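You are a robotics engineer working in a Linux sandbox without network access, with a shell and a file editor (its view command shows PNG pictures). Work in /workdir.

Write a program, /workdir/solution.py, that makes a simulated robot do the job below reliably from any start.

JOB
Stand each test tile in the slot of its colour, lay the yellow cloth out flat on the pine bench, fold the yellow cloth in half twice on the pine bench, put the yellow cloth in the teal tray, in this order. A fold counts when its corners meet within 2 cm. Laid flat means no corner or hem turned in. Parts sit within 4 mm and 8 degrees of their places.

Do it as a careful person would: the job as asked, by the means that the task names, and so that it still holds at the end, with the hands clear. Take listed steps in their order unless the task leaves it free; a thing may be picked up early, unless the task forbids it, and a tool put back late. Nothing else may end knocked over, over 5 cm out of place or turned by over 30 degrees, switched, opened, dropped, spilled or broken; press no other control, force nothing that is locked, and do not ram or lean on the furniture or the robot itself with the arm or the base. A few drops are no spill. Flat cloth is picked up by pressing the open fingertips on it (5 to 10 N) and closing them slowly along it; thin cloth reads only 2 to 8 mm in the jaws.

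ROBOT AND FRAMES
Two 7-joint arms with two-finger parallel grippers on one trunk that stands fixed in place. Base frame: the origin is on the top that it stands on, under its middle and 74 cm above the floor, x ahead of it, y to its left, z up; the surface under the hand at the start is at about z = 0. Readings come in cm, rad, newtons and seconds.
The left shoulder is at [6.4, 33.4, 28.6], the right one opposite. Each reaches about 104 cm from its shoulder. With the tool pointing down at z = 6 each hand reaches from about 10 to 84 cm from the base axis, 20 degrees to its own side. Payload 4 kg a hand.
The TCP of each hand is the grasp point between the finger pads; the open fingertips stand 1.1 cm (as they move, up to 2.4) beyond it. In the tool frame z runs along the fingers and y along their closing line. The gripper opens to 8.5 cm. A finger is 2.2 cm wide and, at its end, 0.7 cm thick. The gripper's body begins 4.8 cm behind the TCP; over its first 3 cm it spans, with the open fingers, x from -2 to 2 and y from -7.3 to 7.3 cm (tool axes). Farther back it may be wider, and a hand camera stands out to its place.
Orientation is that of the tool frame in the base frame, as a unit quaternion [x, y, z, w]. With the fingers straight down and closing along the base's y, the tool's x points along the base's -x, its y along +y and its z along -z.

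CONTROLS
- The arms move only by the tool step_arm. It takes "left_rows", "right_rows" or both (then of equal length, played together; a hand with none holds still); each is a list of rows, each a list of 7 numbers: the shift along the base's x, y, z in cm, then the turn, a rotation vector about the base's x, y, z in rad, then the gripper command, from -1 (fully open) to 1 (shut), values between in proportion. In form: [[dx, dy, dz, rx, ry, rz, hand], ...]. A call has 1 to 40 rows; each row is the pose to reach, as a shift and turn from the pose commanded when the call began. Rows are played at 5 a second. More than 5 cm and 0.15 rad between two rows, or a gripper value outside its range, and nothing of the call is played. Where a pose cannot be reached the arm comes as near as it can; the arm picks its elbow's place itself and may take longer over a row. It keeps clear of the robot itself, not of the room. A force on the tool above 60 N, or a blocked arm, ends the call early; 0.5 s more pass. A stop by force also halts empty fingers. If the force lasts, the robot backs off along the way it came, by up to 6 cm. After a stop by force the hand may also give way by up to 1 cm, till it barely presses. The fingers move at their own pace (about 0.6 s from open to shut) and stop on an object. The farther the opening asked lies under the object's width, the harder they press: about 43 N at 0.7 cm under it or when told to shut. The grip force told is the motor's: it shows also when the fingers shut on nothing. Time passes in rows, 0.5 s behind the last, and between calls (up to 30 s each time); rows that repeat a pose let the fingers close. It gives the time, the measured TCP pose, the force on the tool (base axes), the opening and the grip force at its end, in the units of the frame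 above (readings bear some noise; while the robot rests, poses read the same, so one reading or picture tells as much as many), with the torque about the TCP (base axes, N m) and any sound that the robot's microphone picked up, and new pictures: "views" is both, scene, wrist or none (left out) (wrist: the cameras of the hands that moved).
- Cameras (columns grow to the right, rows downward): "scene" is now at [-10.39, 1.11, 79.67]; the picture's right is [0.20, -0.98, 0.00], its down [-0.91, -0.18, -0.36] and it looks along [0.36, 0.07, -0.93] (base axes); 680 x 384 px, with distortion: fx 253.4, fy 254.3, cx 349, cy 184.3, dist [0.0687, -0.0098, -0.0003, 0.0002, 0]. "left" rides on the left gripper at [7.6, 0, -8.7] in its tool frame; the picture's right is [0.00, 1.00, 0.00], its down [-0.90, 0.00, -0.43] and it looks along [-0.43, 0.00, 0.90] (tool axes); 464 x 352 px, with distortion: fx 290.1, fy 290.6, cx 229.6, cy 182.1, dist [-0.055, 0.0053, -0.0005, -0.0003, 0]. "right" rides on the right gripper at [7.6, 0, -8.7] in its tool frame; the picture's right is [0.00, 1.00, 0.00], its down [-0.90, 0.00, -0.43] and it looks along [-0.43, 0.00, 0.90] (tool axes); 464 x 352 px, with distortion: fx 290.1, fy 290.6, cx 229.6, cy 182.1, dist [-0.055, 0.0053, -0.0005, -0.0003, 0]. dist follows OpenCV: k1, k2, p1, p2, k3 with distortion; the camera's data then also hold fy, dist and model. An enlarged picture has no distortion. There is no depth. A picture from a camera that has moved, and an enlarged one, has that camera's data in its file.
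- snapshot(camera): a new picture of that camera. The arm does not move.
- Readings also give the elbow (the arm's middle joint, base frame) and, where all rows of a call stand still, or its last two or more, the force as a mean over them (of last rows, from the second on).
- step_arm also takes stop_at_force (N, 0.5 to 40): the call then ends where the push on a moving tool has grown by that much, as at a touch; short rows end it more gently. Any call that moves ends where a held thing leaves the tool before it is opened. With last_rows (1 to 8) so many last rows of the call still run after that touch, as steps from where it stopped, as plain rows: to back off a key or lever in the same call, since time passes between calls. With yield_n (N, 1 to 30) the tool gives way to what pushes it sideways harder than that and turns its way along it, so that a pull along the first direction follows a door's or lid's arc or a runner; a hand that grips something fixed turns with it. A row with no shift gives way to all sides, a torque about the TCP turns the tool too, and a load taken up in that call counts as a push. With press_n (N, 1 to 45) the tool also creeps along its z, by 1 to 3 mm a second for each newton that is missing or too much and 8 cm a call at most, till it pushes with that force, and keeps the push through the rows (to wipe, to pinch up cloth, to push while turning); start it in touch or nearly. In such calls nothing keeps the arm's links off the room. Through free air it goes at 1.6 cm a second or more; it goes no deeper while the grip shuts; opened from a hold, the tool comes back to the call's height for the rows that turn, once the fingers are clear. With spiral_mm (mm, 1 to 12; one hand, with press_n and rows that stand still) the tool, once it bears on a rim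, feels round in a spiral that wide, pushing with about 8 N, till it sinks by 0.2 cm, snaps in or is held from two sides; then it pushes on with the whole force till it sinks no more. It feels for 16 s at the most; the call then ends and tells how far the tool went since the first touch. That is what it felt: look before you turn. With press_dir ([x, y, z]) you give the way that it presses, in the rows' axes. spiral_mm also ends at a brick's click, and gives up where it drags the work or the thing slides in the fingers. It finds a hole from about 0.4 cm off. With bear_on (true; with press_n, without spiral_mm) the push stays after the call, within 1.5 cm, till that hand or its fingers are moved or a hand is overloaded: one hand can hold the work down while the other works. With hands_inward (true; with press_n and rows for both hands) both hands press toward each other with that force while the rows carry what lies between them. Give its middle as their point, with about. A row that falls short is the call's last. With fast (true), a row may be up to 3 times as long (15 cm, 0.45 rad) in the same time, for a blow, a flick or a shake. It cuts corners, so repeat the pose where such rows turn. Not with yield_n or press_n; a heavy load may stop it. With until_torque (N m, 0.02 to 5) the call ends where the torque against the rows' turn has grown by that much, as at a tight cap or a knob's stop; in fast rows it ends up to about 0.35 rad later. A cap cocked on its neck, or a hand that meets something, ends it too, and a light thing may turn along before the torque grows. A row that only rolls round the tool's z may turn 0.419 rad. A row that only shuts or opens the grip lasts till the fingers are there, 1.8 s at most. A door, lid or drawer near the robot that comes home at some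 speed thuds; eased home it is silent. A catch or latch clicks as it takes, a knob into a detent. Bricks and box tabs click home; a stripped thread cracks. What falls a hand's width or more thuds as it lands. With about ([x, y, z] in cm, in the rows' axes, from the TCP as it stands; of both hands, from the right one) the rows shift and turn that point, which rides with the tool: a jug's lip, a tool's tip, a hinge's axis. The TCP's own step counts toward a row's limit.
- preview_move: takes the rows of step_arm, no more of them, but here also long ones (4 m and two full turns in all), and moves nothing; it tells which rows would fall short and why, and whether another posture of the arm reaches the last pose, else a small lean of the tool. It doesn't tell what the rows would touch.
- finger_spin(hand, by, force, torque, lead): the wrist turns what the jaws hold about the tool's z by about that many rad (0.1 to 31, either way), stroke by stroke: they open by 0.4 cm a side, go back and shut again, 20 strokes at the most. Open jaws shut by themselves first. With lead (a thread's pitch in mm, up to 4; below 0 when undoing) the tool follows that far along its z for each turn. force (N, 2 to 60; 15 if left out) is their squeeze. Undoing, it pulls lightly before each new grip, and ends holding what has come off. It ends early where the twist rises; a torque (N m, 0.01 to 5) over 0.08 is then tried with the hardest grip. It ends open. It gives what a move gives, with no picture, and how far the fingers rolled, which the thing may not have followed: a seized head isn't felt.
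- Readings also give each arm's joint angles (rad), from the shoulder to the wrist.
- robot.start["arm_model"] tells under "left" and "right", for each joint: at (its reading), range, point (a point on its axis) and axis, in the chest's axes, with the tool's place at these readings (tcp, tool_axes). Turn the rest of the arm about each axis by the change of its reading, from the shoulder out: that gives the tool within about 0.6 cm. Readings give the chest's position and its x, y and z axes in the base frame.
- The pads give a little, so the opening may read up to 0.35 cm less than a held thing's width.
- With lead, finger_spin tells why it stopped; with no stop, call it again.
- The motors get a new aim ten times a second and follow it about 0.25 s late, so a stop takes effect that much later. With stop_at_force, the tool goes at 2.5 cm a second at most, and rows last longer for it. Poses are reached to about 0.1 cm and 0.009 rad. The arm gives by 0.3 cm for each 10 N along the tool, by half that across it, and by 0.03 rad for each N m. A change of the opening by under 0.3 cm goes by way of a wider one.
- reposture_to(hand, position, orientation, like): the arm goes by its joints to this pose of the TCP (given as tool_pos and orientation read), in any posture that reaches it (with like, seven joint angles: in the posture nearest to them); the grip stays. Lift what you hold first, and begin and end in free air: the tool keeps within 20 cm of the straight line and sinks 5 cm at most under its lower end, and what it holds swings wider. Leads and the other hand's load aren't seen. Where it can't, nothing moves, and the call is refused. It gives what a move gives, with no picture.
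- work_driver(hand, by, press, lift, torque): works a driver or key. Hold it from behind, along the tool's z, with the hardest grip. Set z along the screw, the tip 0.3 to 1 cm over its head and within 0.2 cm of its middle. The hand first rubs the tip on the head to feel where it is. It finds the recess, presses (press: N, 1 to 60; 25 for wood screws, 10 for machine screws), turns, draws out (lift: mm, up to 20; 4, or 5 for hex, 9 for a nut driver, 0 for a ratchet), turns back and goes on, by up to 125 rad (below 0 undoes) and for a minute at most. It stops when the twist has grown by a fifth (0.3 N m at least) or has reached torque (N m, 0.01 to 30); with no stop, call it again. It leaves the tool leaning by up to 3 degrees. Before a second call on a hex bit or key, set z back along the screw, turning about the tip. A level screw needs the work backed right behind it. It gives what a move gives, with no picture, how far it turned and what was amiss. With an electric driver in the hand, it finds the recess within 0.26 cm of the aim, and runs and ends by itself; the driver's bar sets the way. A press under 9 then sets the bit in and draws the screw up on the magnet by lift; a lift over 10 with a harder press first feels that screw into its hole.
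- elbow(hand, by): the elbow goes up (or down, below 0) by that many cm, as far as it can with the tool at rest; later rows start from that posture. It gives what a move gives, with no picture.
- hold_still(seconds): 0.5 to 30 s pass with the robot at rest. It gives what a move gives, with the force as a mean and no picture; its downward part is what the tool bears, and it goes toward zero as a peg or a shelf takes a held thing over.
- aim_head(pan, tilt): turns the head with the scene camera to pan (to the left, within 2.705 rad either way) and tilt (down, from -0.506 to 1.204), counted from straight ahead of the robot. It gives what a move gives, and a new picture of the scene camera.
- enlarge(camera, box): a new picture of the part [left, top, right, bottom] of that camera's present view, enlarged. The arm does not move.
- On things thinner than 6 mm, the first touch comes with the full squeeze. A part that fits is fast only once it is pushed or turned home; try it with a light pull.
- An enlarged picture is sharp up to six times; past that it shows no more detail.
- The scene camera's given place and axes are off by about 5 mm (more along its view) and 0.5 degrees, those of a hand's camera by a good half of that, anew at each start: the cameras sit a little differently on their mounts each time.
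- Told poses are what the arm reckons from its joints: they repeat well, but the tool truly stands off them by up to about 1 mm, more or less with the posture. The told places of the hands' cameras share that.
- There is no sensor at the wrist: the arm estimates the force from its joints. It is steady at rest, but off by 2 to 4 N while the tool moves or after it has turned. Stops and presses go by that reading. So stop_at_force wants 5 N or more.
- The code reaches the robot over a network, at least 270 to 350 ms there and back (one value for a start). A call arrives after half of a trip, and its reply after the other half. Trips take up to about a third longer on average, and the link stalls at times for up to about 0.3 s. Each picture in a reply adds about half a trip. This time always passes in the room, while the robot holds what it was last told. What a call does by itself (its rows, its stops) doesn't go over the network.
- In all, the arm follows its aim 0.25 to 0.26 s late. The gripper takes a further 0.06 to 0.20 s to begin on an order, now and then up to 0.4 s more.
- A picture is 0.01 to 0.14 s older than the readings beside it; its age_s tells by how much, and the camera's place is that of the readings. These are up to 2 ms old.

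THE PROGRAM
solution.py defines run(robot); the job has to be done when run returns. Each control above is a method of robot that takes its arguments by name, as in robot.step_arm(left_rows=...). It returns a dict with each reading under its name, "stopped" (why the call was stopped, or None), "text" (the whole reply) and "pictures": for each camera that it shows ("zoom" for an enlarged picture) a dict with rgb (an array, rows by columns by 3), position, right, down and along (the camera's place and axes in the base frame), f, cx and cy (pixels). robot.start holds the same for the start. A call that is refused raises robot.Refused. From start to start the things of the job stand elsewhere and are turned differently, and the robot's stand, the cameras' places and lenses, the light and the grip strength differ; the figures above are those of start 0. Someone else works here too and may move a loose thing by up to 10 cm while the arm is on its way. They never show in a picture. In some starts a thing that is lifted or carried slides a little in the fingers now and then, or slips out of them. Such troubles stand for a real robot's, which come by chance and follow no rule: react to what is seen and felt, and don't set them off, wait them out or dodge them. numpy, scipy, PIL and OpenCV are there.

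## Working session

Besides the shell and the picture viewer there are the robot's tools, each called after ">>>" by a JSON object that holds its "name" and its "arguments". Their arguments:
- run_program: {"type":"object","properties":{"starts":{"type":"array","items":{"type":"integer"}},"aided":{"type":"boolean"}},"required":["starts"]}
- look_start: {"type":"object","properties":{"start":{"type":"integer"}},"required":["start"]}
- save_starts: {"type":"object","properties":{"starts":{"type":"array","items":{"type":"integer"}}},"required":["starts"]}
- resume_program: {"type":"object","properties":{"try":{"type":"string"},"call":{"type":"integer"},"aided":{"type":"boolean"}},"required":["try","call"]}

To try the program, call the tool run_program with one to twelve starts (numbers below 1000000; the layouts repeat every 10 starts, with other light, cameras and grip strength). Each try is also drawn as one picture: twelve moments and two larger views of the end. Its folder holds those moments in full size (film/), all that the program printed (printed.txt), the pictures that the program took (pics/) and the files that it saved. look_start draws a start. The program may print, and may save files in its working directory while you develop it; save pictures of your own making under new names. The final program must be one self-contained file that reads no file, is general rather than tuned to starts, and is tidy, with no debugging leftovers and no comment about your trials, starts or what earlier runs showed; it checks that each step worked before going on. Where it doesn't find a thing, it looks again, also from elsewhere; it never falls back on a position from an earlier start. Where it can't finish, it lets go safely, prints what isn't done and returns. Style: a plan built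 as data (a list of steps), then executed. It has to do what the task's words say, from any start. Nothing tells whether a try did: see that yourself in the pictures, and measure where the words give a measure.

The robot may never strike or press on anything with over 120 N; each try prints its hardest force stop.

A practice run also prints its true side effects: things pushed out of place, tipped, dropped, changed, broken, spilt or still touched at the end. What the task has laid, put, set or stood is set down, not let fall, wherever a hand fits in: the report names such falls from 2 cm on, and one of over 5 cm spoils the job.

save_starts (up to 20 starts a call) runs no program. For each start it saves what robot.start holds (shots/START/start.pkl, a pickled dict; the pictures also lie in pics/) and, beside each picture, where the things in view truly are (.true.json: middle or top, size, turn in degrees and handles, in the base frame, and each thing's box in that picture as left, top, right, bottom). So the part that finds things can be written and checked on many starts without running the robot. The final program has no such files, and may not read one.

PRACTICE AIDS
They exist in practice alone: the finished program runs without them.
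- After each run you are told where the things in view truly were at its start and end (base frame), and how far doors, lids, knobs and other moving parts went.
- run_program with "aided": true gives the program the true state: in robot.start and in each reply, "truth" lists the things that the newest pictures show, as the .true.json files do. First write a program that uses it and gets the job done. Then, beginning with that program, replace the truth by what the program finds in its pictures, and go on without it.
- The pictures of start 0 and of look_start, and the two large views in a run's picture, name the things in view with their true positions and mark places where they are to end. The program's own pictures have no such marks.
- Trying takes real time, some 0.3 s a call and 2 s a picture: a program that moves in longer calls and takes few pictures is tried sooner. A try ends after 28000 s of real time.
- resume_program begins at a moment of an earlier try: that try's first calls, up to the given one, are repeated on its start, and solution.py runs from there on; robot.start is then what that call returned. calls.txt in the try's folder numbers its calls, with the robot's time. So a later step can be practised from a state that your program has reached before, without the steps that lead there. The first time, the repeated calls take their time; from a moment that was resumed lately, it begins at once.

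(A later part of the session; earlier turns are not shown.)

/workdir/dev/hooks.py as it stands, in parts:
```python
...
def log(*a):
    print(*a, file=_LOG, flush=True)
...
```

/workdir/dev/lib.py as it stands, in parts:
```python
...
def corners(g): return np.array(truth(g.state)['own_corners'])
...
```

View /workdir/tmp/m17a1.png

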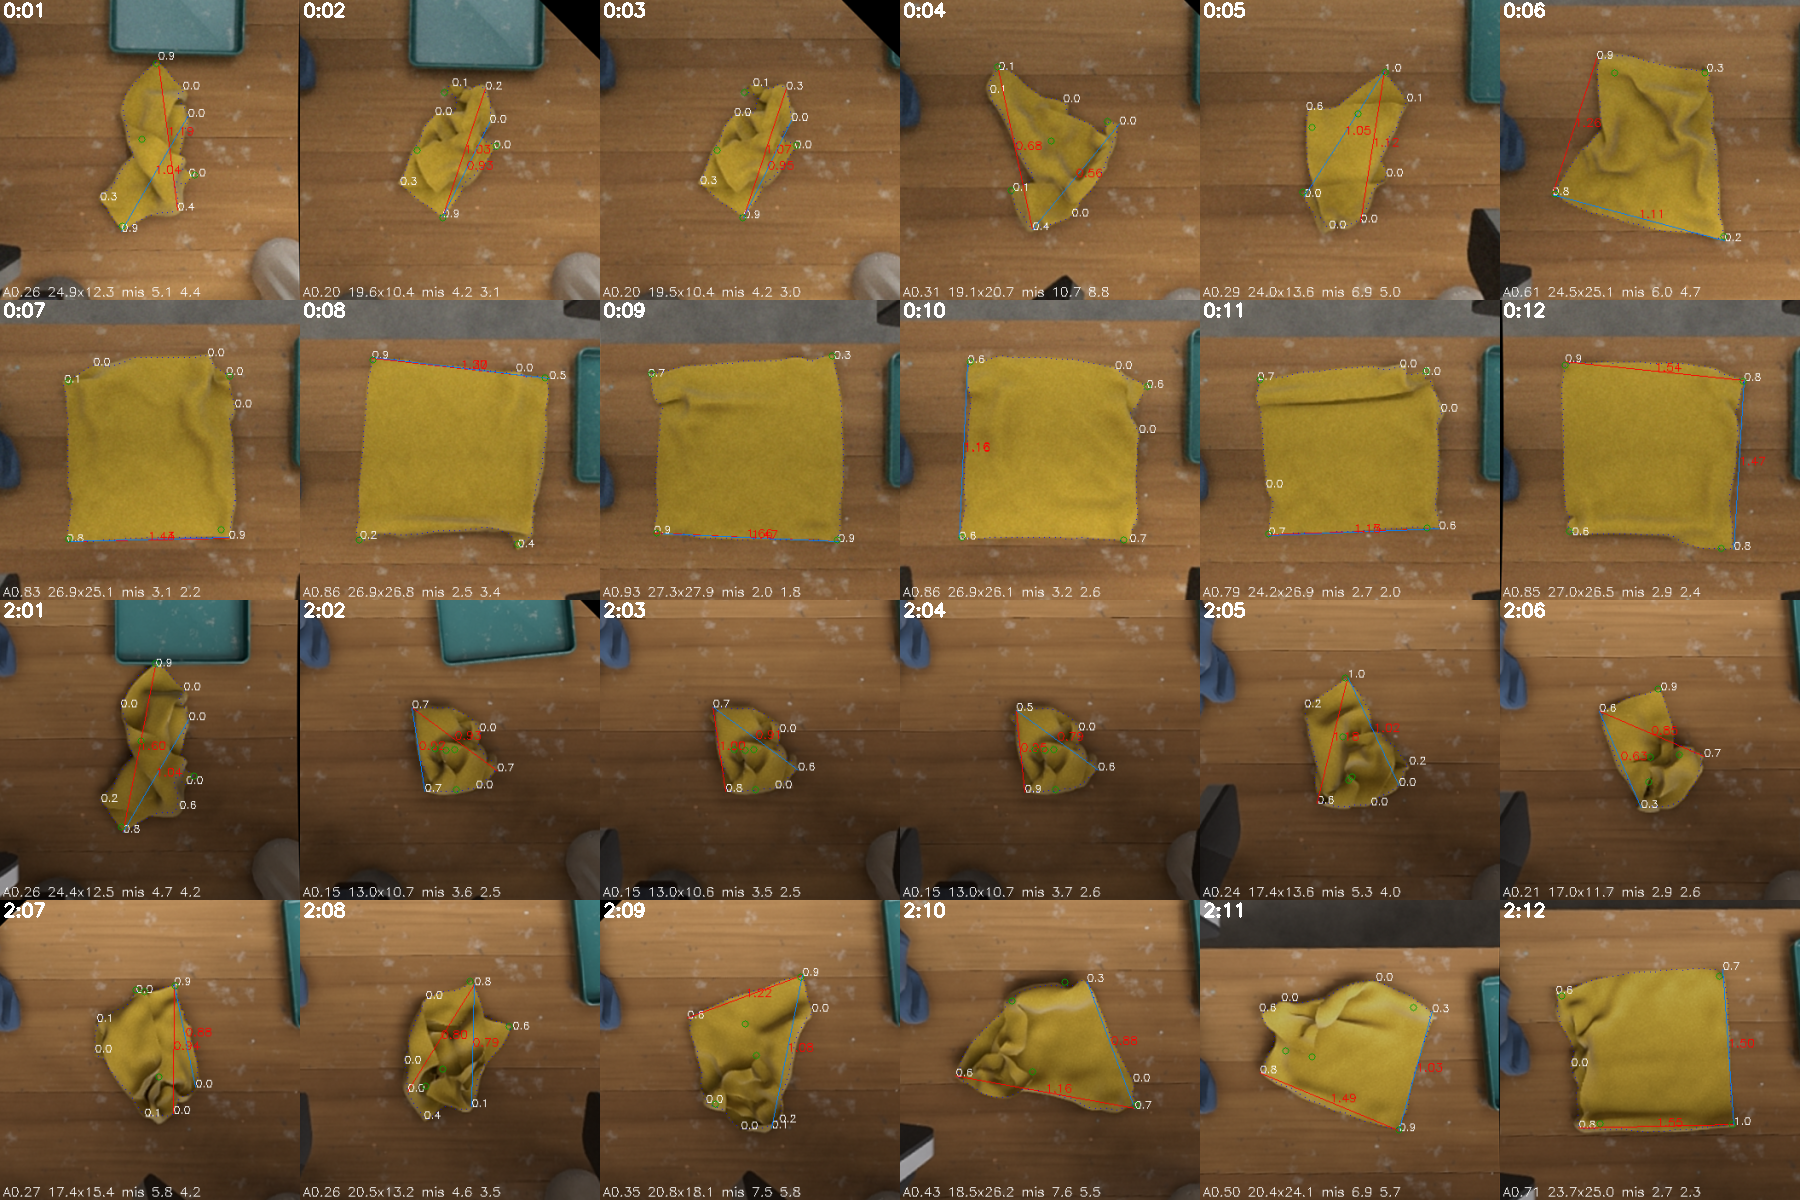

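View /workdir/tmp/m17a2.png

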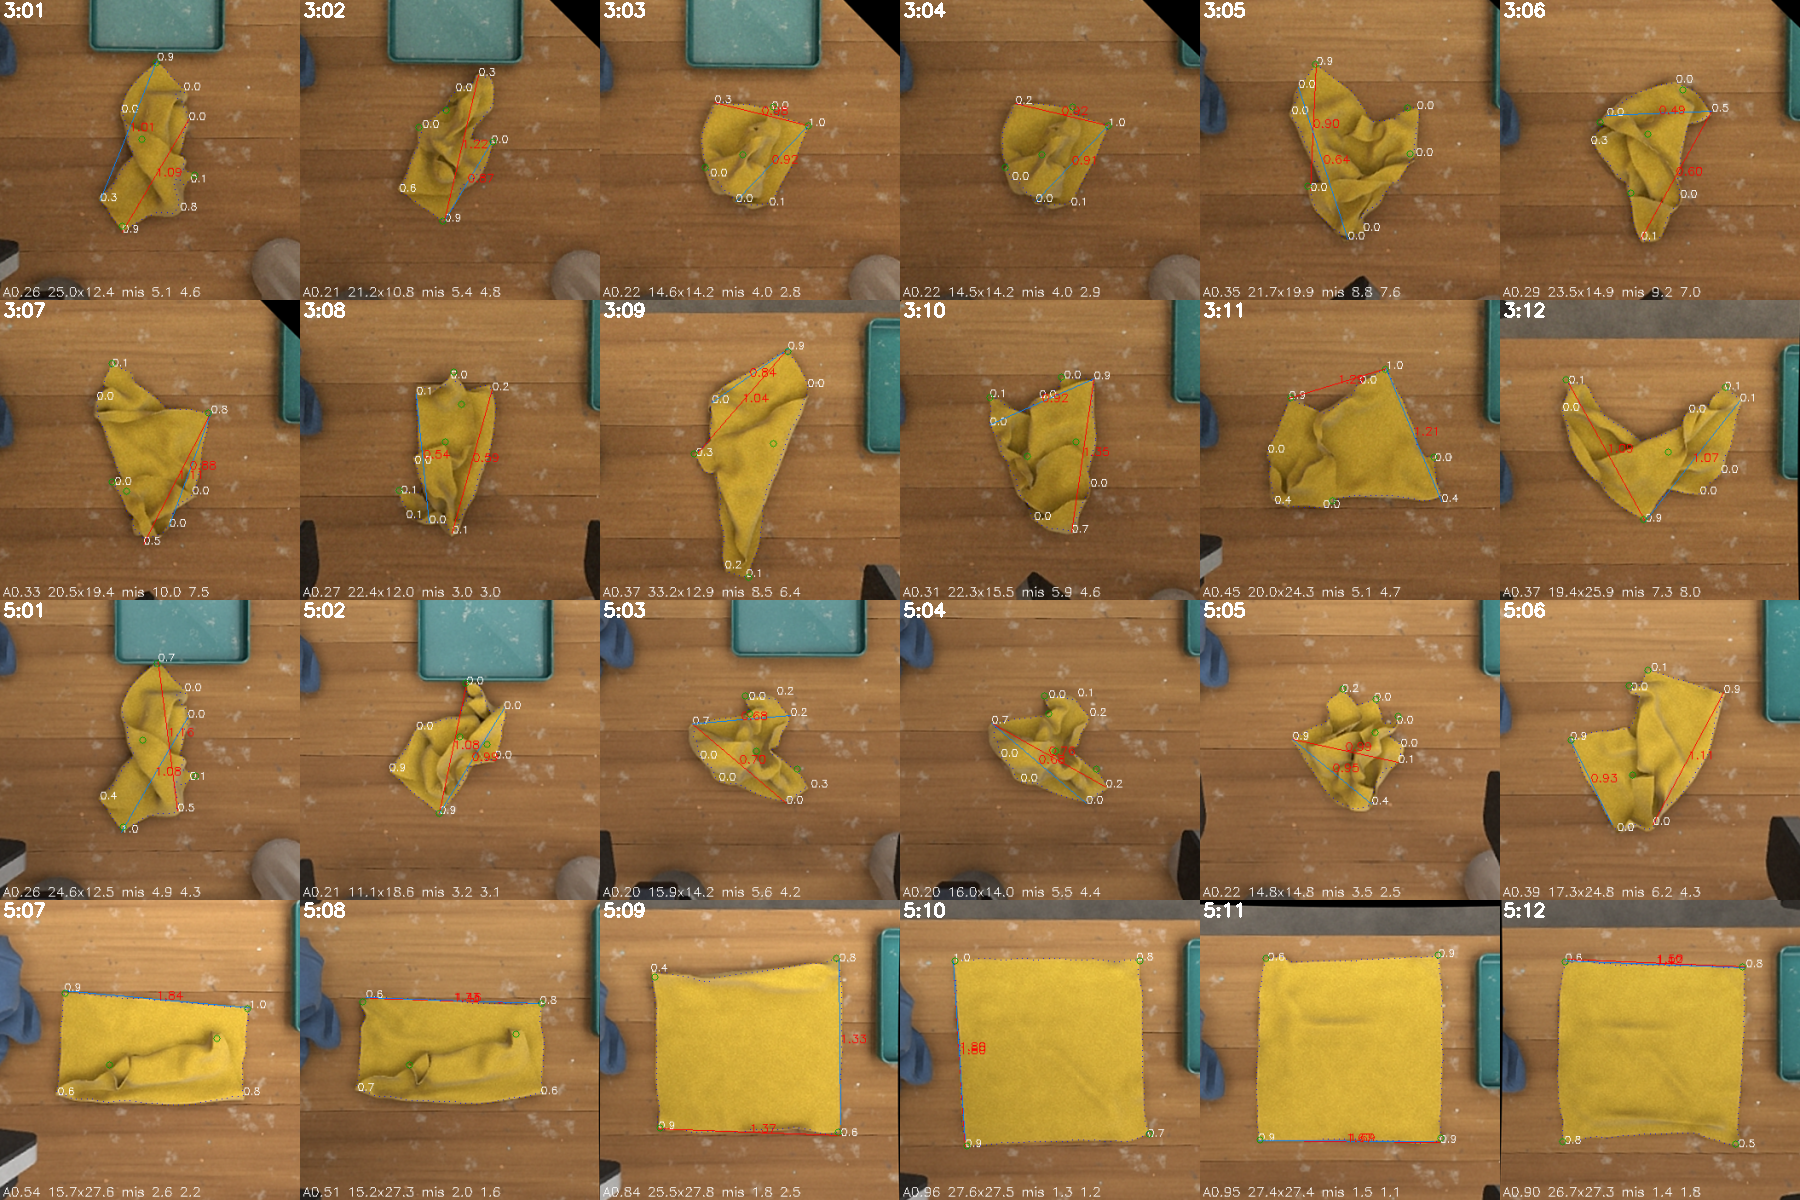

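View /workdir/tmp/m17b1.png

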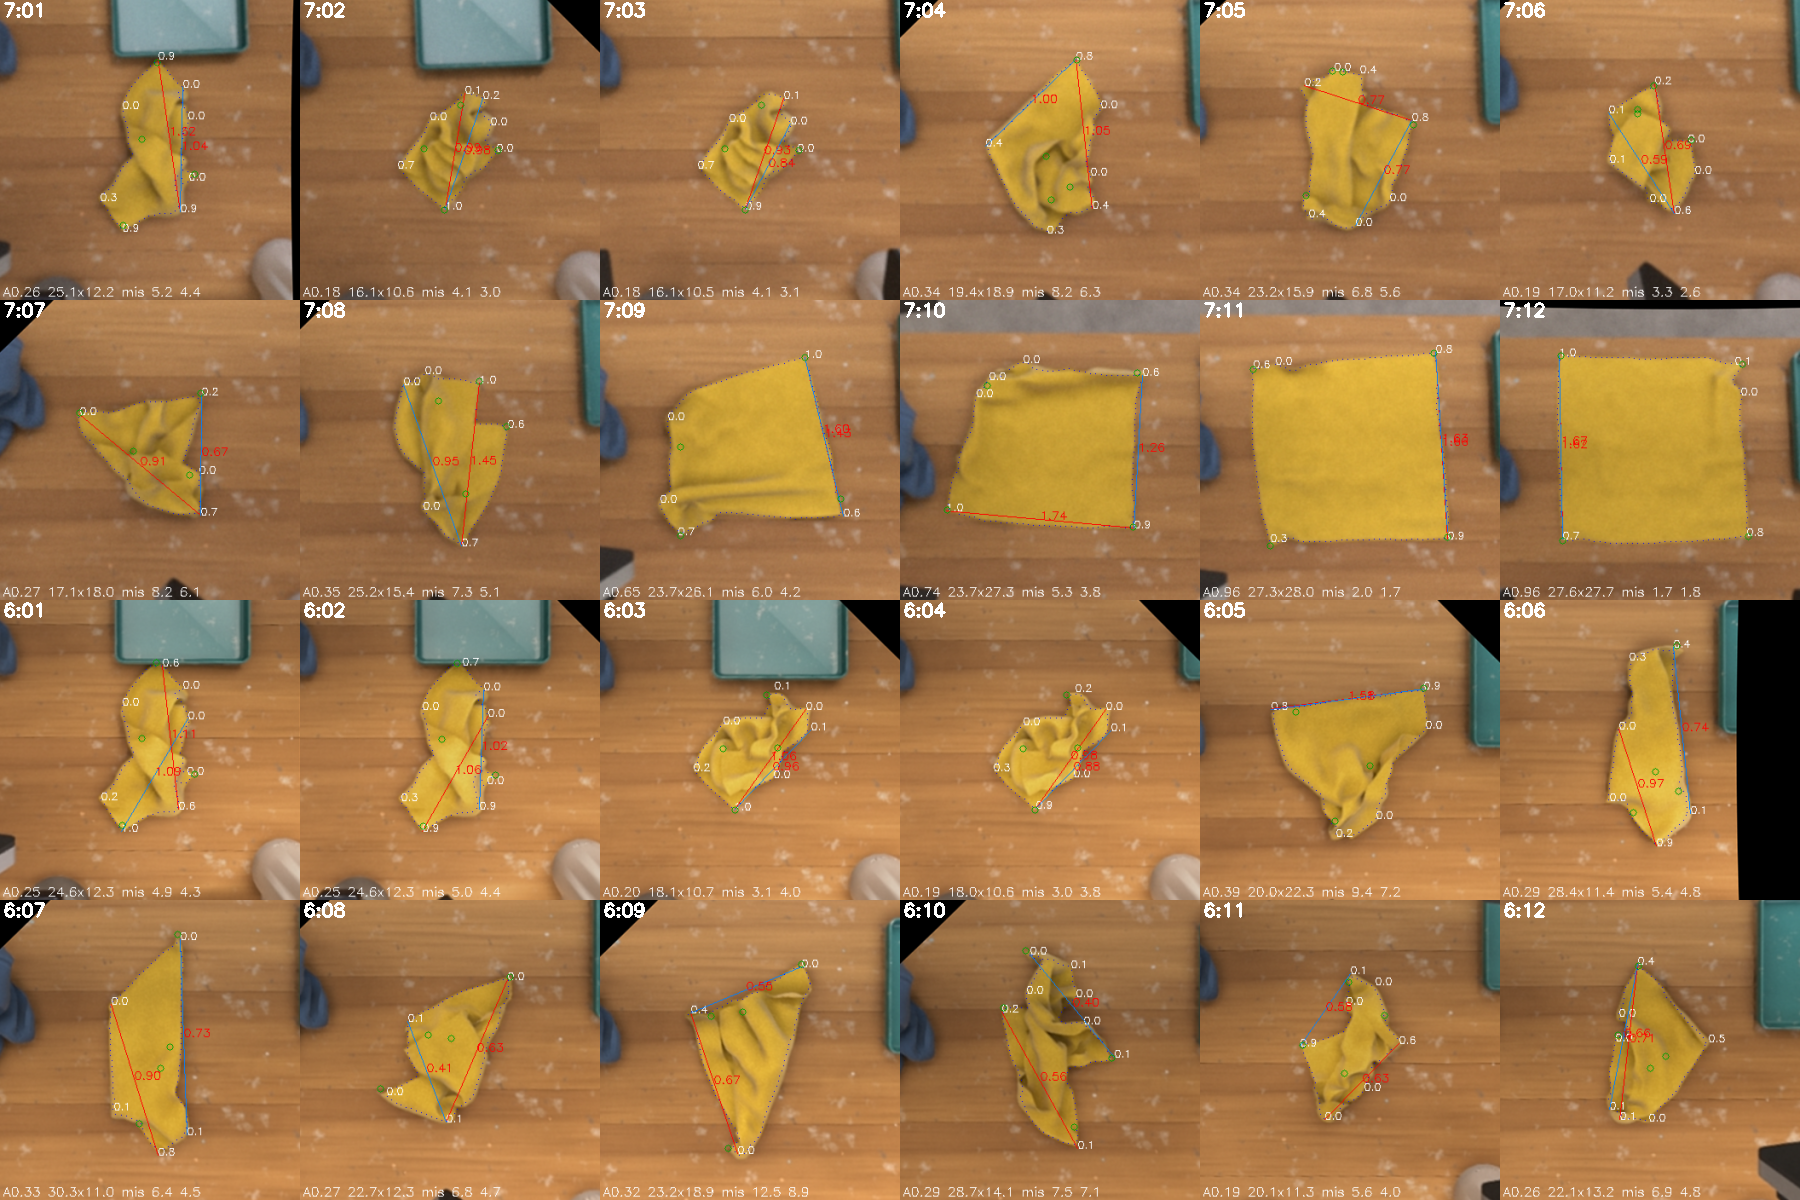

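View /workdir/tmp/m17c1.png

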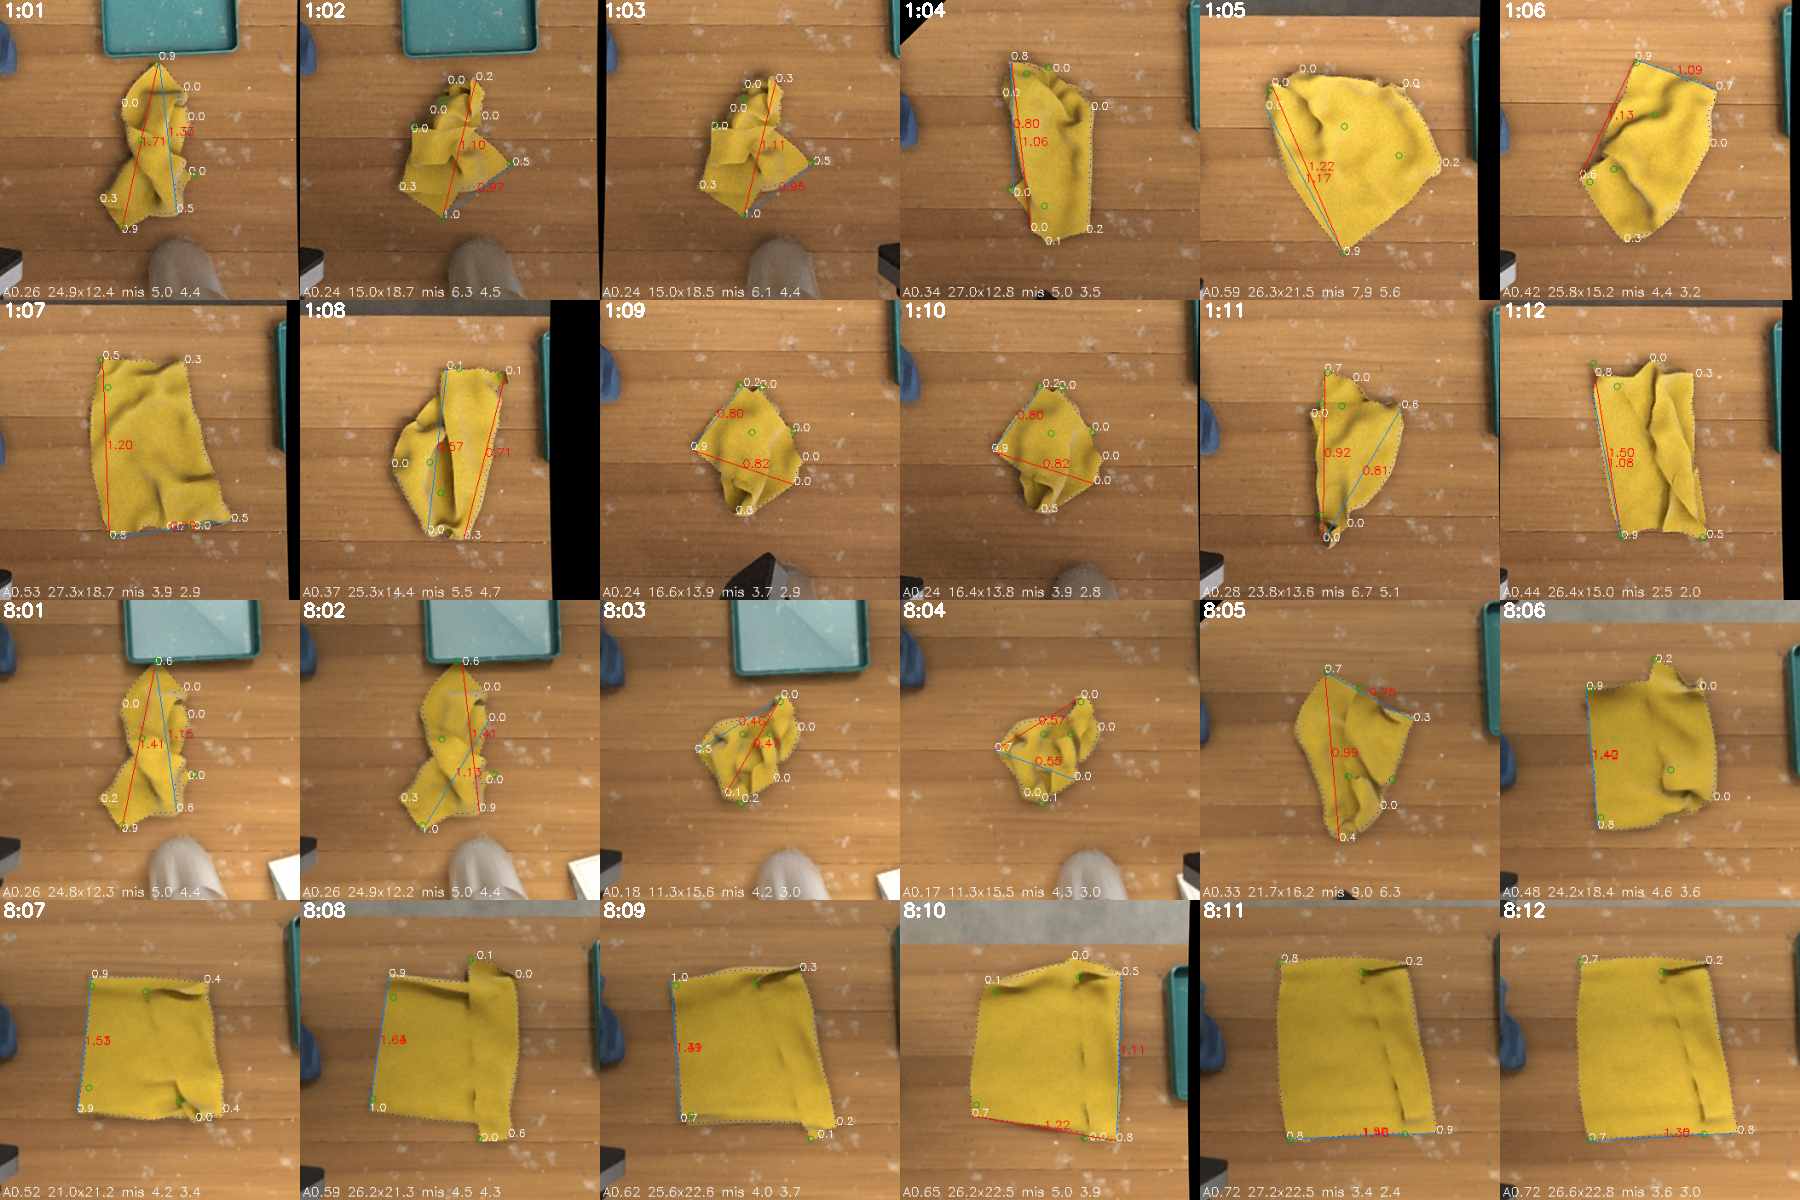

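```bash
cd /workdir && grep -E '== cloth 1 ' -B1 runs/017_start7/log.txt | cut -c1-400; cat > dev/rounds.py <<'E'
import sys,re,numpy as np
# compact per-round view of a log: what was gripped (nearest true corners), gaps along the carry, outcome
for f in sys.argv[1:]:
    print('##',f); out=[]; corners=None; seen=False
    for l in open(f+'/log.txt'):
        m=re.search(r'(\[\[.*\]\])',l)
        if l.startswith('== cloth'):
            m=re.search(r'cloth (\d+) t (\S+).*misfit (\[.*?\])(?: open (\S+))?',l)
            if out: print(' ',' '.join(out),'=> c%s %s'%(m.group(1),m.group(4)))
            out=[]; seen=False
        elif l.startswith('#'):
            w=l.split()[2].split('/')[-1]
            hs=re.findall(r'([lr])\[(.*?)\] g(\S+) F(\S+)',l)
            if w=='look' and m: corners=np.array(eval(m.group(1)))
            if w=='pinch' and not seen:
                seen=True
                for h,p,g,F in hs:
                    p=np.array(eval(p)); d=np.linalg.norm(corners[:,:2]-p[:2],axis=1) if corners is not None else np.zeros(4); o=np.argsort(d)
                    out.append('%s@'%h+'/'.join('c%d:%.0f'%(i,d[i]) for i in o[:2] if d[i]<6 or i==o[0]))
            elif w in('pinch','carry'):
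                s=','.join(g[1:] if g[0]=='0' else g for h,p,g,F in hs)
                if len(hs)==2 and w=='carry' and 'STOP' in l and 'force' in l: s+='~%.0f'%np.linalg.norm(np.subtract(eval(hs[0][1])[:2],eval(hs[1][1])[:2]))
                elif 'STOP' in l: s+='!'+('lost' if 'left the tool' in l else 'F' if 'force' in l else 'blk')
                if w=='pinch' and out and out[-1].startswith('p'): out.pop()
                out.append(w[0]+s)
E
python3 dev/rounds.py runs/017_start{0,1,2,3,4,5,6,7,8,9,10,11}
```

```text
#5 20.1 find/look l[42.95, 19.89, 22.02, 1.19, 0.0, 0.0] g3.96 F1 r[30.0, -6.11, 41.2, 1.56, -0.0, 0.3] g8.53 F-1 [[25.1, -12.3, 1.4], [36.3, -14.5, 0.9], [19.9, -20.1, 0.1], [12.4, -9.5, 0.1]] 
== cloth 1 t 20.1 [ 23.6 -14.3] [25.1 12.2] misfit [5.2 4.4] open 0.28 sides [11.4, 17.3, 13.0, 13.1] diag 9.5 24.4 z [1.4, 0.9, 0.1, 0.1]
## runs/017_start0
  r@c1:4 p.17 c.17 => c2 0.23
  l@c2:4 p.19 c.19 c.19 => c4 0.30
  r@c1:3 p.31 c.31 c.31 => c5 0.30
  l@c2:1 r@c3:3/c0:5 p.36,.19 c.36,.19 c.36,.19~14 c.36,.19 => c6 0.62
  l@c1:3 r@c0:3 p.19,.29 c.19,.19 c.19,.19 c.19,.19 => c7 0.83
  l@c1:3 r@c0:2 p.17,.19 c.17,.19 c.17,.19~21 c.17,.19 => c8 0.86
  l@c2:3 r@c3:3 p.12,.19 c.07,.19 c.07,.19 => c9 0.92
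  l@c1:3 r@c0:3 p.19,.19 c.19,.19 c.19,.19 => c10 0.86
  l@c2:3 r@c3:3 p.19,.24 c.19,.24 c.19,.24~22 c.19,.24 => c11 0.80
  l@c1:3 r@c0:3 p.17,.17 c.17,.17 c.17,.17~23 c.17,.17 => c12 0.84
## runs/017_start1
  r@c1:4 p.14 c.14 => c2 0.25
  l@c3:7 p.22 c.22 c.22 => c4 0.35
  l@c0:2/c1:5 r@c1:8 p.25,.22 c.25,.22 c.25,.22~13 c.25,.22 => c5 0.60
  l@c1:9 p.22 c.22 c.22 => c6 0.43
  l@c1:3/c2:5 r@c2:7 p.14,.32 c.14,.29 c.14,.29~10 c.14,.29 => c7 0.54
  l@c0:3 r@c3:3 p.22,.22 c.22,.22 c.07,.22~11 c.07,.22 => c8 0.38
  r@c0:2/c3:5 p.22 c.22 c.22 => c9 0.25
  l@c1:3/c2:3 p.25 c.25 c.25 => c11 0.30
  l@c3:2/c1:3 r@c1:7 p.14,.25 c.14,.22 c.14,.22~13 c.14,.22 => c12 0.45
## runs/017_start2
  r@c1:5 p.19 c.19 => c2 0.16
  l@c2:3/c3:4 p.61 c.61 c.61 => c5 0.23
  l@c2:2/c0:3 p.30 c.30 c.30 => c6 0.22
  r@c3:6 p1.10 c1.10 c1.10 => c7 0.28
  r@c2:2/c1:3 p.23 c.23 c.23 => c8 0.27
  r@c0:5 p.23 c.23 c.23 => c9 0.35
  l@c0:6 r@c3:3 p.23,.15 c.23,.15 c.19,.15~23 c.19,.15 => c10 0.43
  l@c1:8 r@c2:4 p.34,.19 c.34,.19 c.34,.23~21 c.34,.23 => c11 0.50
  l@c0:2/c1:5 r@c3:3 p.42,.19 c.34,.19 c.34,.19~20 c.34,.19 => c12 0.71
## runs/017_start3
  r@c1:4 p.99 c.99 => c2 0.24
  l@c0:3 p.43 c.43 => c3 0.23
  l@c0:5 p.33 c.33 c.33 => c5 0.37
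  l@c3:4 p.20 c.20 c.20 => c6 0.29
  l@c2:1 p.26 c.26 c.26 => c7 0.34
  r@c3:8 p.23 c.23 c.23 => c8 0.28
  l@c1:2 p.20 c.20 c.20 => c9 0.39
  r@c0:5 p.23 c.23 c.23 => c10 0.32
  l@c2:10 r@c1:3 p.20,.17 c.20,.17 c.20,.17 c.20,.17 => c11 0.46
  l@c2:8 r@c0:3 p.20,.20 c.20,.20 c.20,.20 c.20,.20 => c12 0.38
  l@c3:3 r@c0:5 p.20,.23 c.20,.23 c.20,.23~20 c.17,.23 => c13 0.74
## runs/017_start4
  r@c1:4 p.24 c.24 => c2 0.22
  l@c2:1/c1:2 p.48 c.48 c.48 => c4 0.26
  l@c3:6 p.28 c.28 c.28 => c5 0.34
  r@c2:7 p.20 c.20 c.20 => c6 0.24
  l@c1:8 p.24 c.24 c.24 => c7 0.32
  l@c3:3/c0:5 r@c1:5 p.24,.20 c.24,.20 c.24,.20 c.24,.20 => c8 0.38
  l@c0:4 p.20 c.20 c.20 => c9 0.27
  l@c3:4/c0:6 p.20 c.20 c.20 => c10 0.37
  l@c0:1 p1.04 c.32 c.32 => c11 0.29
  l@c3:3/c1:5 p.20 c.20 c.20 => c12 0.49
## runs/017_start5
  r@c1:5 p.20 c.20 => c2 0.22
  r@c1:4/c2:5 p.43 c.43 => c3 0.22
  r@c3:3/c2:3 p.29 c.29 c.29 => c5 0.22
  r@c3:7 p.20 c.20 c.20 => c6 0.41
  l@c3:5 r@c1:9 p.20,.20 c.20,.20 c.20,.20~21 c.20,.20 => c7 0.54
  l@c2:3 r@c1:3/c0:3 p.20,.00 => c8 0.51
  l@c2:3 r@c0:2/c1:3 p.20,.23 c.20,.23 c.20,.23~23 c.20,.23 => c9 0.85
  l@c3:3 r@c0:3 p.20,.20 c.20,.20 c.20,.20 c.20,.20 => c10 0.95
  l@c2:3 r@c1:4 p.17,.23 c.17,.23 c.17,.23 => c11 0.94
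  l@c3:3 r@c0:3 p.00,.20 => c12 0.90
  l@c2:3 r@c1:3 p.20,.20 c.20,.20 c.20,.20 c.20,.20 => c13 0.94
## runs/017_start6
  r@c1:4 p.17 c.17 => c3 0.21
  l@c1:3 p.24 c.24 c.24 => c5 0.40
  l@c3:3 r@c0:3 p.12,.19 c.12,.19 c.05,.19!lost c.05,.19 c.05,.19 => c6 0.33
  r@c1:3/c2:5 p.36 c.36 c.36 => c7 0.35
  l@c1:4/c3:4 p.19 c.19 c.19 => c8 0.29
  l@c3:5 p.29 c.24 c.24 => c9 0.35
  l@c2:2/c0:5 p.24 c.24 c.24 => c10 0.32
  l@c1:9 p.29 c.29 c.29 => c11 0.21
  l@c2:5 p.29 c.29 c.29 => c12 0.28
  l@c0:4 r@c3:3 p.17,.19 c.17,.19 c.17,.19~12 c.17,.19 => c13 0.44
## runs/017_start7
  r@c1:4 p.16 c.16 => c2 0.20
  r@c1:2 p.20 c.20 c.20 => c4 0.35
  r@c0:6 p.24 c.24 c.24 => c5 0.35
  r@c1:9 p.28 c.28 c.28 => c6 0.20
  r@c1:5 p.36 c.36 c.36 => c7 0.29
  l@c1:4 p.20 c.20 c.20 => c8 0.36
  l@c1:5 r@c3:3/c2:3 p.28,.16 c.24,.16 c.24,.16 c.24,.16 => c9 0.65
  l@c0:4 r@c3:3 p.32,.20 c.28,.20 c.28,.20~19 c.28,.20 => c10 0.76
  l@c1:3 r@c2:3 p.20,.20 c.20,.20 c.20,.20 => c11 0.94
  l@c0:3 r@c3:3 p.20,.16 c.20,.16 c.20,.16 => c12 0.95
## runs/017_start8
  r@c1:5 p.20 c.20 => c3 0.19
  l@c3:3 p.40 c.40 c.36 => c5 0.36
  l@c3:3/c0:5 r@c2:6 p.24,.32 c.24,.32 c.24,.24~14 c.24,.24 => c6 0.49
  l@c2:2 r@c1:4 p.24,.48 c.24,.48 c.24,.24~18 c.24,.24 => c7 0.52
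  l@c3:3/c0:6 r@c0:7 p.24,.24 c.20,.24 c.20,.24~14 c.24,.24 => c8 0.59
  l@c2:2 r@c1:4 p.24,.36 c.24,.36 c.24,.36~20 c.24,.36 => c9 0.63
  l@c3:2 r@c0:1 p.24,.24 c.24,.24 c.24,.24~12 c.24,.24 => c10 0.66
  l@c2:2 r@c1:4 p.24,.24 c.24,.20 c.24,.24~20 c.24,.20 => c11 0.74
  l@c3:3 r@c0:1 p.20,.24 c.20,.24 c.20,.16~19 c.20,.16 => c13 0.29
## runs/017_start9
  r@c1:4 p.17 c.17 => c2 0.26
  l@c0:3 p.32 c.32 => c3 0.27
  l@c3:4/c0:6 p.21 c.21 c.21 => c5 0.22
  l@c3:5 p.21 c.21 c.21 => c6 0.33
  l@c2:3 r@c0:5/c1:5 p.21,.21 c.21,.21 c.21,.21 c.21,.21 => c7 0.43
  r@c1:9 p.21 c.21 c.21 => c8 0.32
  l@c0:5 p.27 c.27 c.27 => c9 0.18
  l@c0:4 p.36 c.36 c.36 => c10 0.24
  l@c2:5/c0:5 p.21 c.21 c.21 => c11 0.30
  l@c2:5 p.21 c.21 c.21 => c12 0.29
  l@c2:7 p.17 c.17 c.17 => c13 0.26
## runs/017_start10
  r@c1:4 p.15 c.15 => c2 0.27
  r@c0:3 p1.16 c1.16 => c3 0.20
  r@c0:4/c3:5 p.36 c.36 c.36 => c5 0.21
  l@c0:4/c1:4 p.69 c.32 c.32 => c6 0.25
  l@c3:7 p.15 c.15 c.15 => c7 0.21
  r@c2:5/c0:5 p.20 c.20 c.20 => c8 0.22
  l@c0:1/c3:6 p.99 c.24 c.24 => c9 0.32
  l@c1:4 p.32 c.32 c.32 => c10 0.28
  l@c3:6 p.41 c.41 c.41 => c11 0.33
  l@c3:5 r@c1:3 p.36,.20 c.32,.20 c.32,.20~20 c.32,.20 => c12 0.42
  l@c0:3/c3:6 r@c2:3 p.24,.24 c.24,.24 c.24,.24 c.24,.20 => c13 0.35
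## runs/017_start11
  r@c1:4 p.14 c.14 => c3 0.25
  l@c2:5 p.25 c.25 c.25 => c5 0.39
  l@c1:8 p.32 c.32 c.32 => c6 0.40
  l@c3:10 p.32 c.32 c.32 => c7 0.32
  l@c1:5 r@c0:3/c3:4 p.29,.22 c.29,.22 c.29,.22 => c8 0.49
  l@c3:3/c2:4 p.25 c.25 c.25 => c9 0.32
  l@c1:7 p.40 c.40 c.40 => c10 0.33
  r@c1:2/c0:5 p.22 c.22 c.22 => c11 0.36
  l@c0:7 p.94 c.32 c.32 => c12 0.33
  l@c2:3 r@c1:2 p.22,.14 c.22,.14 c.22,.14~16 c.22,.14 => c13 0.56
```

```bash
cd /workdir && sed -n '/== cloth 9 /,/== cloth 10 /p' runs/017_start8/log.txt | cut -c1-330; echo; sed -n '/== cloth 7 /,/== cloth 8 /p' runs/017_start1/log.txt | cut -c1-330; grep -h -A12 'yellow cloth' shots/0/pics/000_scene.true.json | tr -d ' \n' | cut -c1-900
```

```text
== cloth 9 t 239.1 [ 35.2 -27.8] [25.6 22.6] misfit [4.  3.7] open 0.63 sides [24.5, 18.0, 19.1, 12.2] diag 21.8 30.0 z [3.5, 0.1, 0.1, 0.1]
VARIANT lengthwise, ironed (False, True)
#66 242.4 spread_cloth/hover l[43.75, -17.59, 8.12, 4.83, -0.02, 0.14] g4.00 F0 r[45.03, -28.29, 8.25, 1.57, -0.0, -0.14] g4.04 F-0  
#67 245.1 spread_cloth/pinch l[43.79, -17.6, 0.58, 4.84, -0.01, 0.14] g4.00 F0 r[45.02, -28.12, 0.51, 1.56, -0.0, -0.14] g4.04 F1 [[46.2, -27.8, 2.7], [23.0, -36.2, 0.1], [26.6, -18.6, 0.1], [44.6, -17.2, 0.1]] 
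#68 253.5 spread_cloth/pinch l[43.71, -17.89, 0.22, 4.84, -0.03, 0.15] g0.28 F8 r[45.18, -28.21, 0.3, 1.56, 0.0, -0.14] g0.28 F10 [[45.3, -28.6, 4.1], [24.0, -36.0, 0.1], [26.7, -18.5, 0.1], [43.7, -17.7, 0.0]] 
#69 255.4 spread_cloth/pinch l[43.67, -17.76, 1.77, 4.84, -0.03, 0.15] g0.24 F-1 r[45.07, -28.12, 2.1, 1.56, 0.0, -0.14] g0.24 F-2 [[45.2, -28.5, 5.9], [24.1, -35.8, 0.1], [26.8, -18.3, 0.1], [44.7, -18.1, 0.1]] 
#70 258.4 lay_by_hem/carry l[31.0, -23.62, 29.04, 4.71, 0.28, 0.19] g0.24 F0 r[30.95, -34.11, 29.02, 1.57, 0.29, -0.16] g0.24 F0 [[32.1, -34.5, 32.6], [29.6, -36.6, 7.4], [32.6, -20.5, 9.6], [31.6, -24.2, 27.1]] 
#71 259.9 lay_by_hem/carry l[30.92, -22.92, 29.06, 4.71, 0.29, 0.17] g0.24 F2 r[30.95, -34.72, 28.96, 1.57, 0.3, -0.14] g0.24 F-0 [[32.2, -35.3, 32.6], [28.3, -36.0, 7.5], [32.4, -19.7, 9.5], [30.8, -22.7, 25.9]] STOP stopped in row 4 (right hand): the force on the tool changed by as much as was asked; the commanded pose now lie
#72 264.7 lay_by_hem/carry l[49.52, -23.26, 2.38, 4.71, 0.01, 0.11] g0.24 F-0 r[49.52, -34.5, 2.49, 1.57, 0.0, -0.11] g0.24 F-0 [[49.6, -35.0, 6.3], [28.4, -36.4, 1.0], [33.0, -20.5, 0.1], [47.8, -22.9, 0.1]] 
#73 268.7 lay_by_hem/iron l[53.32, -22.84, 0.68, 4.71, 0.0, 0.11] g4.04 F-1 r[53.3, -34.85, 0.71, 1.57, -0.0, -0.11] g4.04 F-2 [[53.5, -35.8, 3.9], [29.8, -36.5, 0.2], [34.7, -20.6, 0.1], [51.4, -23.7, 0.1]] 
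#74 270.7 lay_by_hem/iron l[53.35, -22.83, 8.09, 4.71, 0.0, 0.11] g4.04 F-0 r[53.27, -34.85, 7.92, 1.57, -0.0, -0.11] g4.04 F-0 [[53.5, -35.8, 3.9], [29.8, -36.5, 0.2], [34.7, -20.6, 0.1], [51.4, -23.7, 0.1]] 
#75 275.2 find/look l[43.02, 3.14, 21.96, 4.05, 0.0, 0.0] g4.04 F1 r[41.01, -22.83, 41.17, 1.57, 0.0, 0.3] g8.53 F-0 [[53.5, -35.8, 3.9], [29.8, -36.5, 0.2], [34.7, -20.6, 0.1], [51.4, -23.7, 0.1]] 
== cloth 10 t 275.2 [ 43.5 -31.6] [26.2 22.5] misfit [5.  3.9] open 0.66 sides [24.0, 16.6, 17.0, 12.9] diag 24.5 25.1 z [3.9, 0.2, 0.1, 0.1]

== cloth 7 t 306.7 [ 38.2 -30.6] [27.3 18.7] misfit [3.9 2.9] open 0.54 sides [25.8, 4.2, 23.8, 11.5] diag 21.8 27.7 z [0.1, 0.7, 0.1, 0.8]
#95 312.2 spread_cloth/hover l[27.5, -25.14, 8.24, 1.84, -0.05, 0.19] g4.03 F0 r[28.69, -34.59, 8.18, 1.76, 0.06, -0.34] g3.96 F0  
#96 314.4 spread_cloth/pinch l[27.48, -25.06, 0.56, 1.84, -0.06, 0.19] g4.03 F-0 r[28.7, -34.59, 0.68, 1.76, 0.06, -0.34] g3.96 F2 [[24.7, -24.2, 0.1], [50.5, -23.0, 0.7], [46.5, -24.0, 0.1], [25.8, -35.7, 0.1]] 
#97 322.9 spread_cloth/pinch l[27.62, -25.48, 0.32, 1.85, -0.05, 0.19] g0.25 F9 r[28.83, -34.68, 0.99, 1.76, 0.06, -0.33] g0.25 F10 [[26.2, -24.2, 0.0], [49.6, -22.4, 0.7], [45.4, -24.0, 0.1], [25.7, -37.4, 0.5]] 
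#98 324.8 spread_cloth/pinch l[27.48, -25.25, 1.82, 1.85, -0.05, 0.18] g0.22 F-1 r[28.73, -34.58, 2.93, 1.76, 0.06, -0.34] g0.22 F0 [[26.4, -23.8, 0.1], [49.3, -22.5, 0.9], [44.9, -24.1, 0.1], [25.8, -37.8, 0.1]] 
#99 327.8 lay_by_hem/carry l[48.03, -23.92, 28.99, 1.57, -0.3, 0.2] g0.22 F-1 r[48.02, -33.27, 29.0, 1.57, -0.3, -0.21] g0.22 F1 [[47.4, -22.3, 27.2], [51.0, -23.0, 7.5], [48.2, -26.0, 10.2], [45.6, -34.2, 23.2]] 
#100 329.5 lay_by_hem/carry l[47.94, -22.87, 29.04, 1.57, -0.3, 0.17] g0.07 F1 r[47.96, -34.31, 28.93, 1.57, -0.3, -0.17] g0.22 F-1 [[45.1, -29.1, 18.6], [49.8, -39.4, 3.0], [43.2, -44.7, 5.9], [44.0, -33.5, 21.3]] STOP stopped in row 4 (right hand): the force on the tool changed by as much as was asked; the commanded pose now l
#101 334.8 lay_by_hem/carry l[28.46, -23.21, 2.52, 1.58, -0.0, 0.13] g0.07 F-1 r[28.48, -34.0, 2.63, 1.57, -0.01, -0.58] g0.22 F-0 [[37.0, -32.5, 0.6], [50.7, -36.8, 0.1], [49.7, -42.9, 2.4], [33.1, -34.3, 0.1]] 
#102 336.9 lay_by_hem/release l[25.96, -23.21, 7.51, 1.58, -0.0, 0.13] g4.57 F-0 r[25.96, -34.09, 7.57, 1.56, -0.0, -0.58] g4.57 F-3 [[37.0, -32.5, 0.5], [50.7, -36.8, 0.1], [49.7, -42.9, 2.4], [32.5, -34.1, 0.1]] 
#103 341.4 find/look l[42.97, 3.38, 22.0, 1.57, 0.0, -0.0] g4.00 F0 r[41.01, -22.54, 41.13, 1.58, -0.0, 0.3] g8.53 F-2 [[37.0, -32.5, 0.5], [50.7, -36.8, 0.1], [49.7, -42.9, 2.4], [32.5, -34.1, 0.1]] 
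== cloth 8 t 341.4 [ 39.  -34.6] [25.3 14.4] misfit [5.5 4.7] open 0.38 sides [14.4, 6.6, 19.5, 4.8] diag 16.5 18.4 z [0.5, 0.1, 2.4, 0.1]
{"time_s":0.0,"things":[{"name":"curingrest","centre":[38.8,-63.7,2.3],"size":[9.6,19.6,2.8],"yaw":99.0,"tilt":0,"foot_top_z":[0.9,3.7],"box":[552,138,610,200]},{"name":"greentesttile","centre":[38.0,-77.0,3.9],"size":[6.0,1.6,6.0],"yaw":99.0,"tilt":0,"foot_top_z":[0.9,6.9],"box":[611,169,655,183]},{"name":"redtesttile","centre":[49.1,-75.3,3.9],"size":[6.0,1.6,6.0],"yaw":99.0,"tilt":0,"foot_top_z":[0.9,6.9],"box":[601,136,642,151]},{"name":"creamtesttile","centre":[32.5,-77.9,3.9],"size":[6.0,1.6,6.0],"yaw":99.0,"tilt":0,"foot_top_z":[0.9,6.9]},{"name":"bluetesttile","centre":[43.6,-76.2,3.9],"size":[6.0,1.6,6.0],"yaw":99.0,"tilt":0,"foot_top_z":[0.9,6.9],"box":[606,152,649,166]},{"name":"yellowcloth","centre":[23.9,-14.1,1.7],"corners":[[36.3,-14.5,0.9],[16.8,-6.1,1.2],[14.9,-17.3,2.6],[31.6,-19.0,0.3]],"top_z":5.1,"own_corners":[[25.1,-12.3,1.4],[36.3,-14.5,0.9],[19.9,-20.1,0.1],[12.4
```

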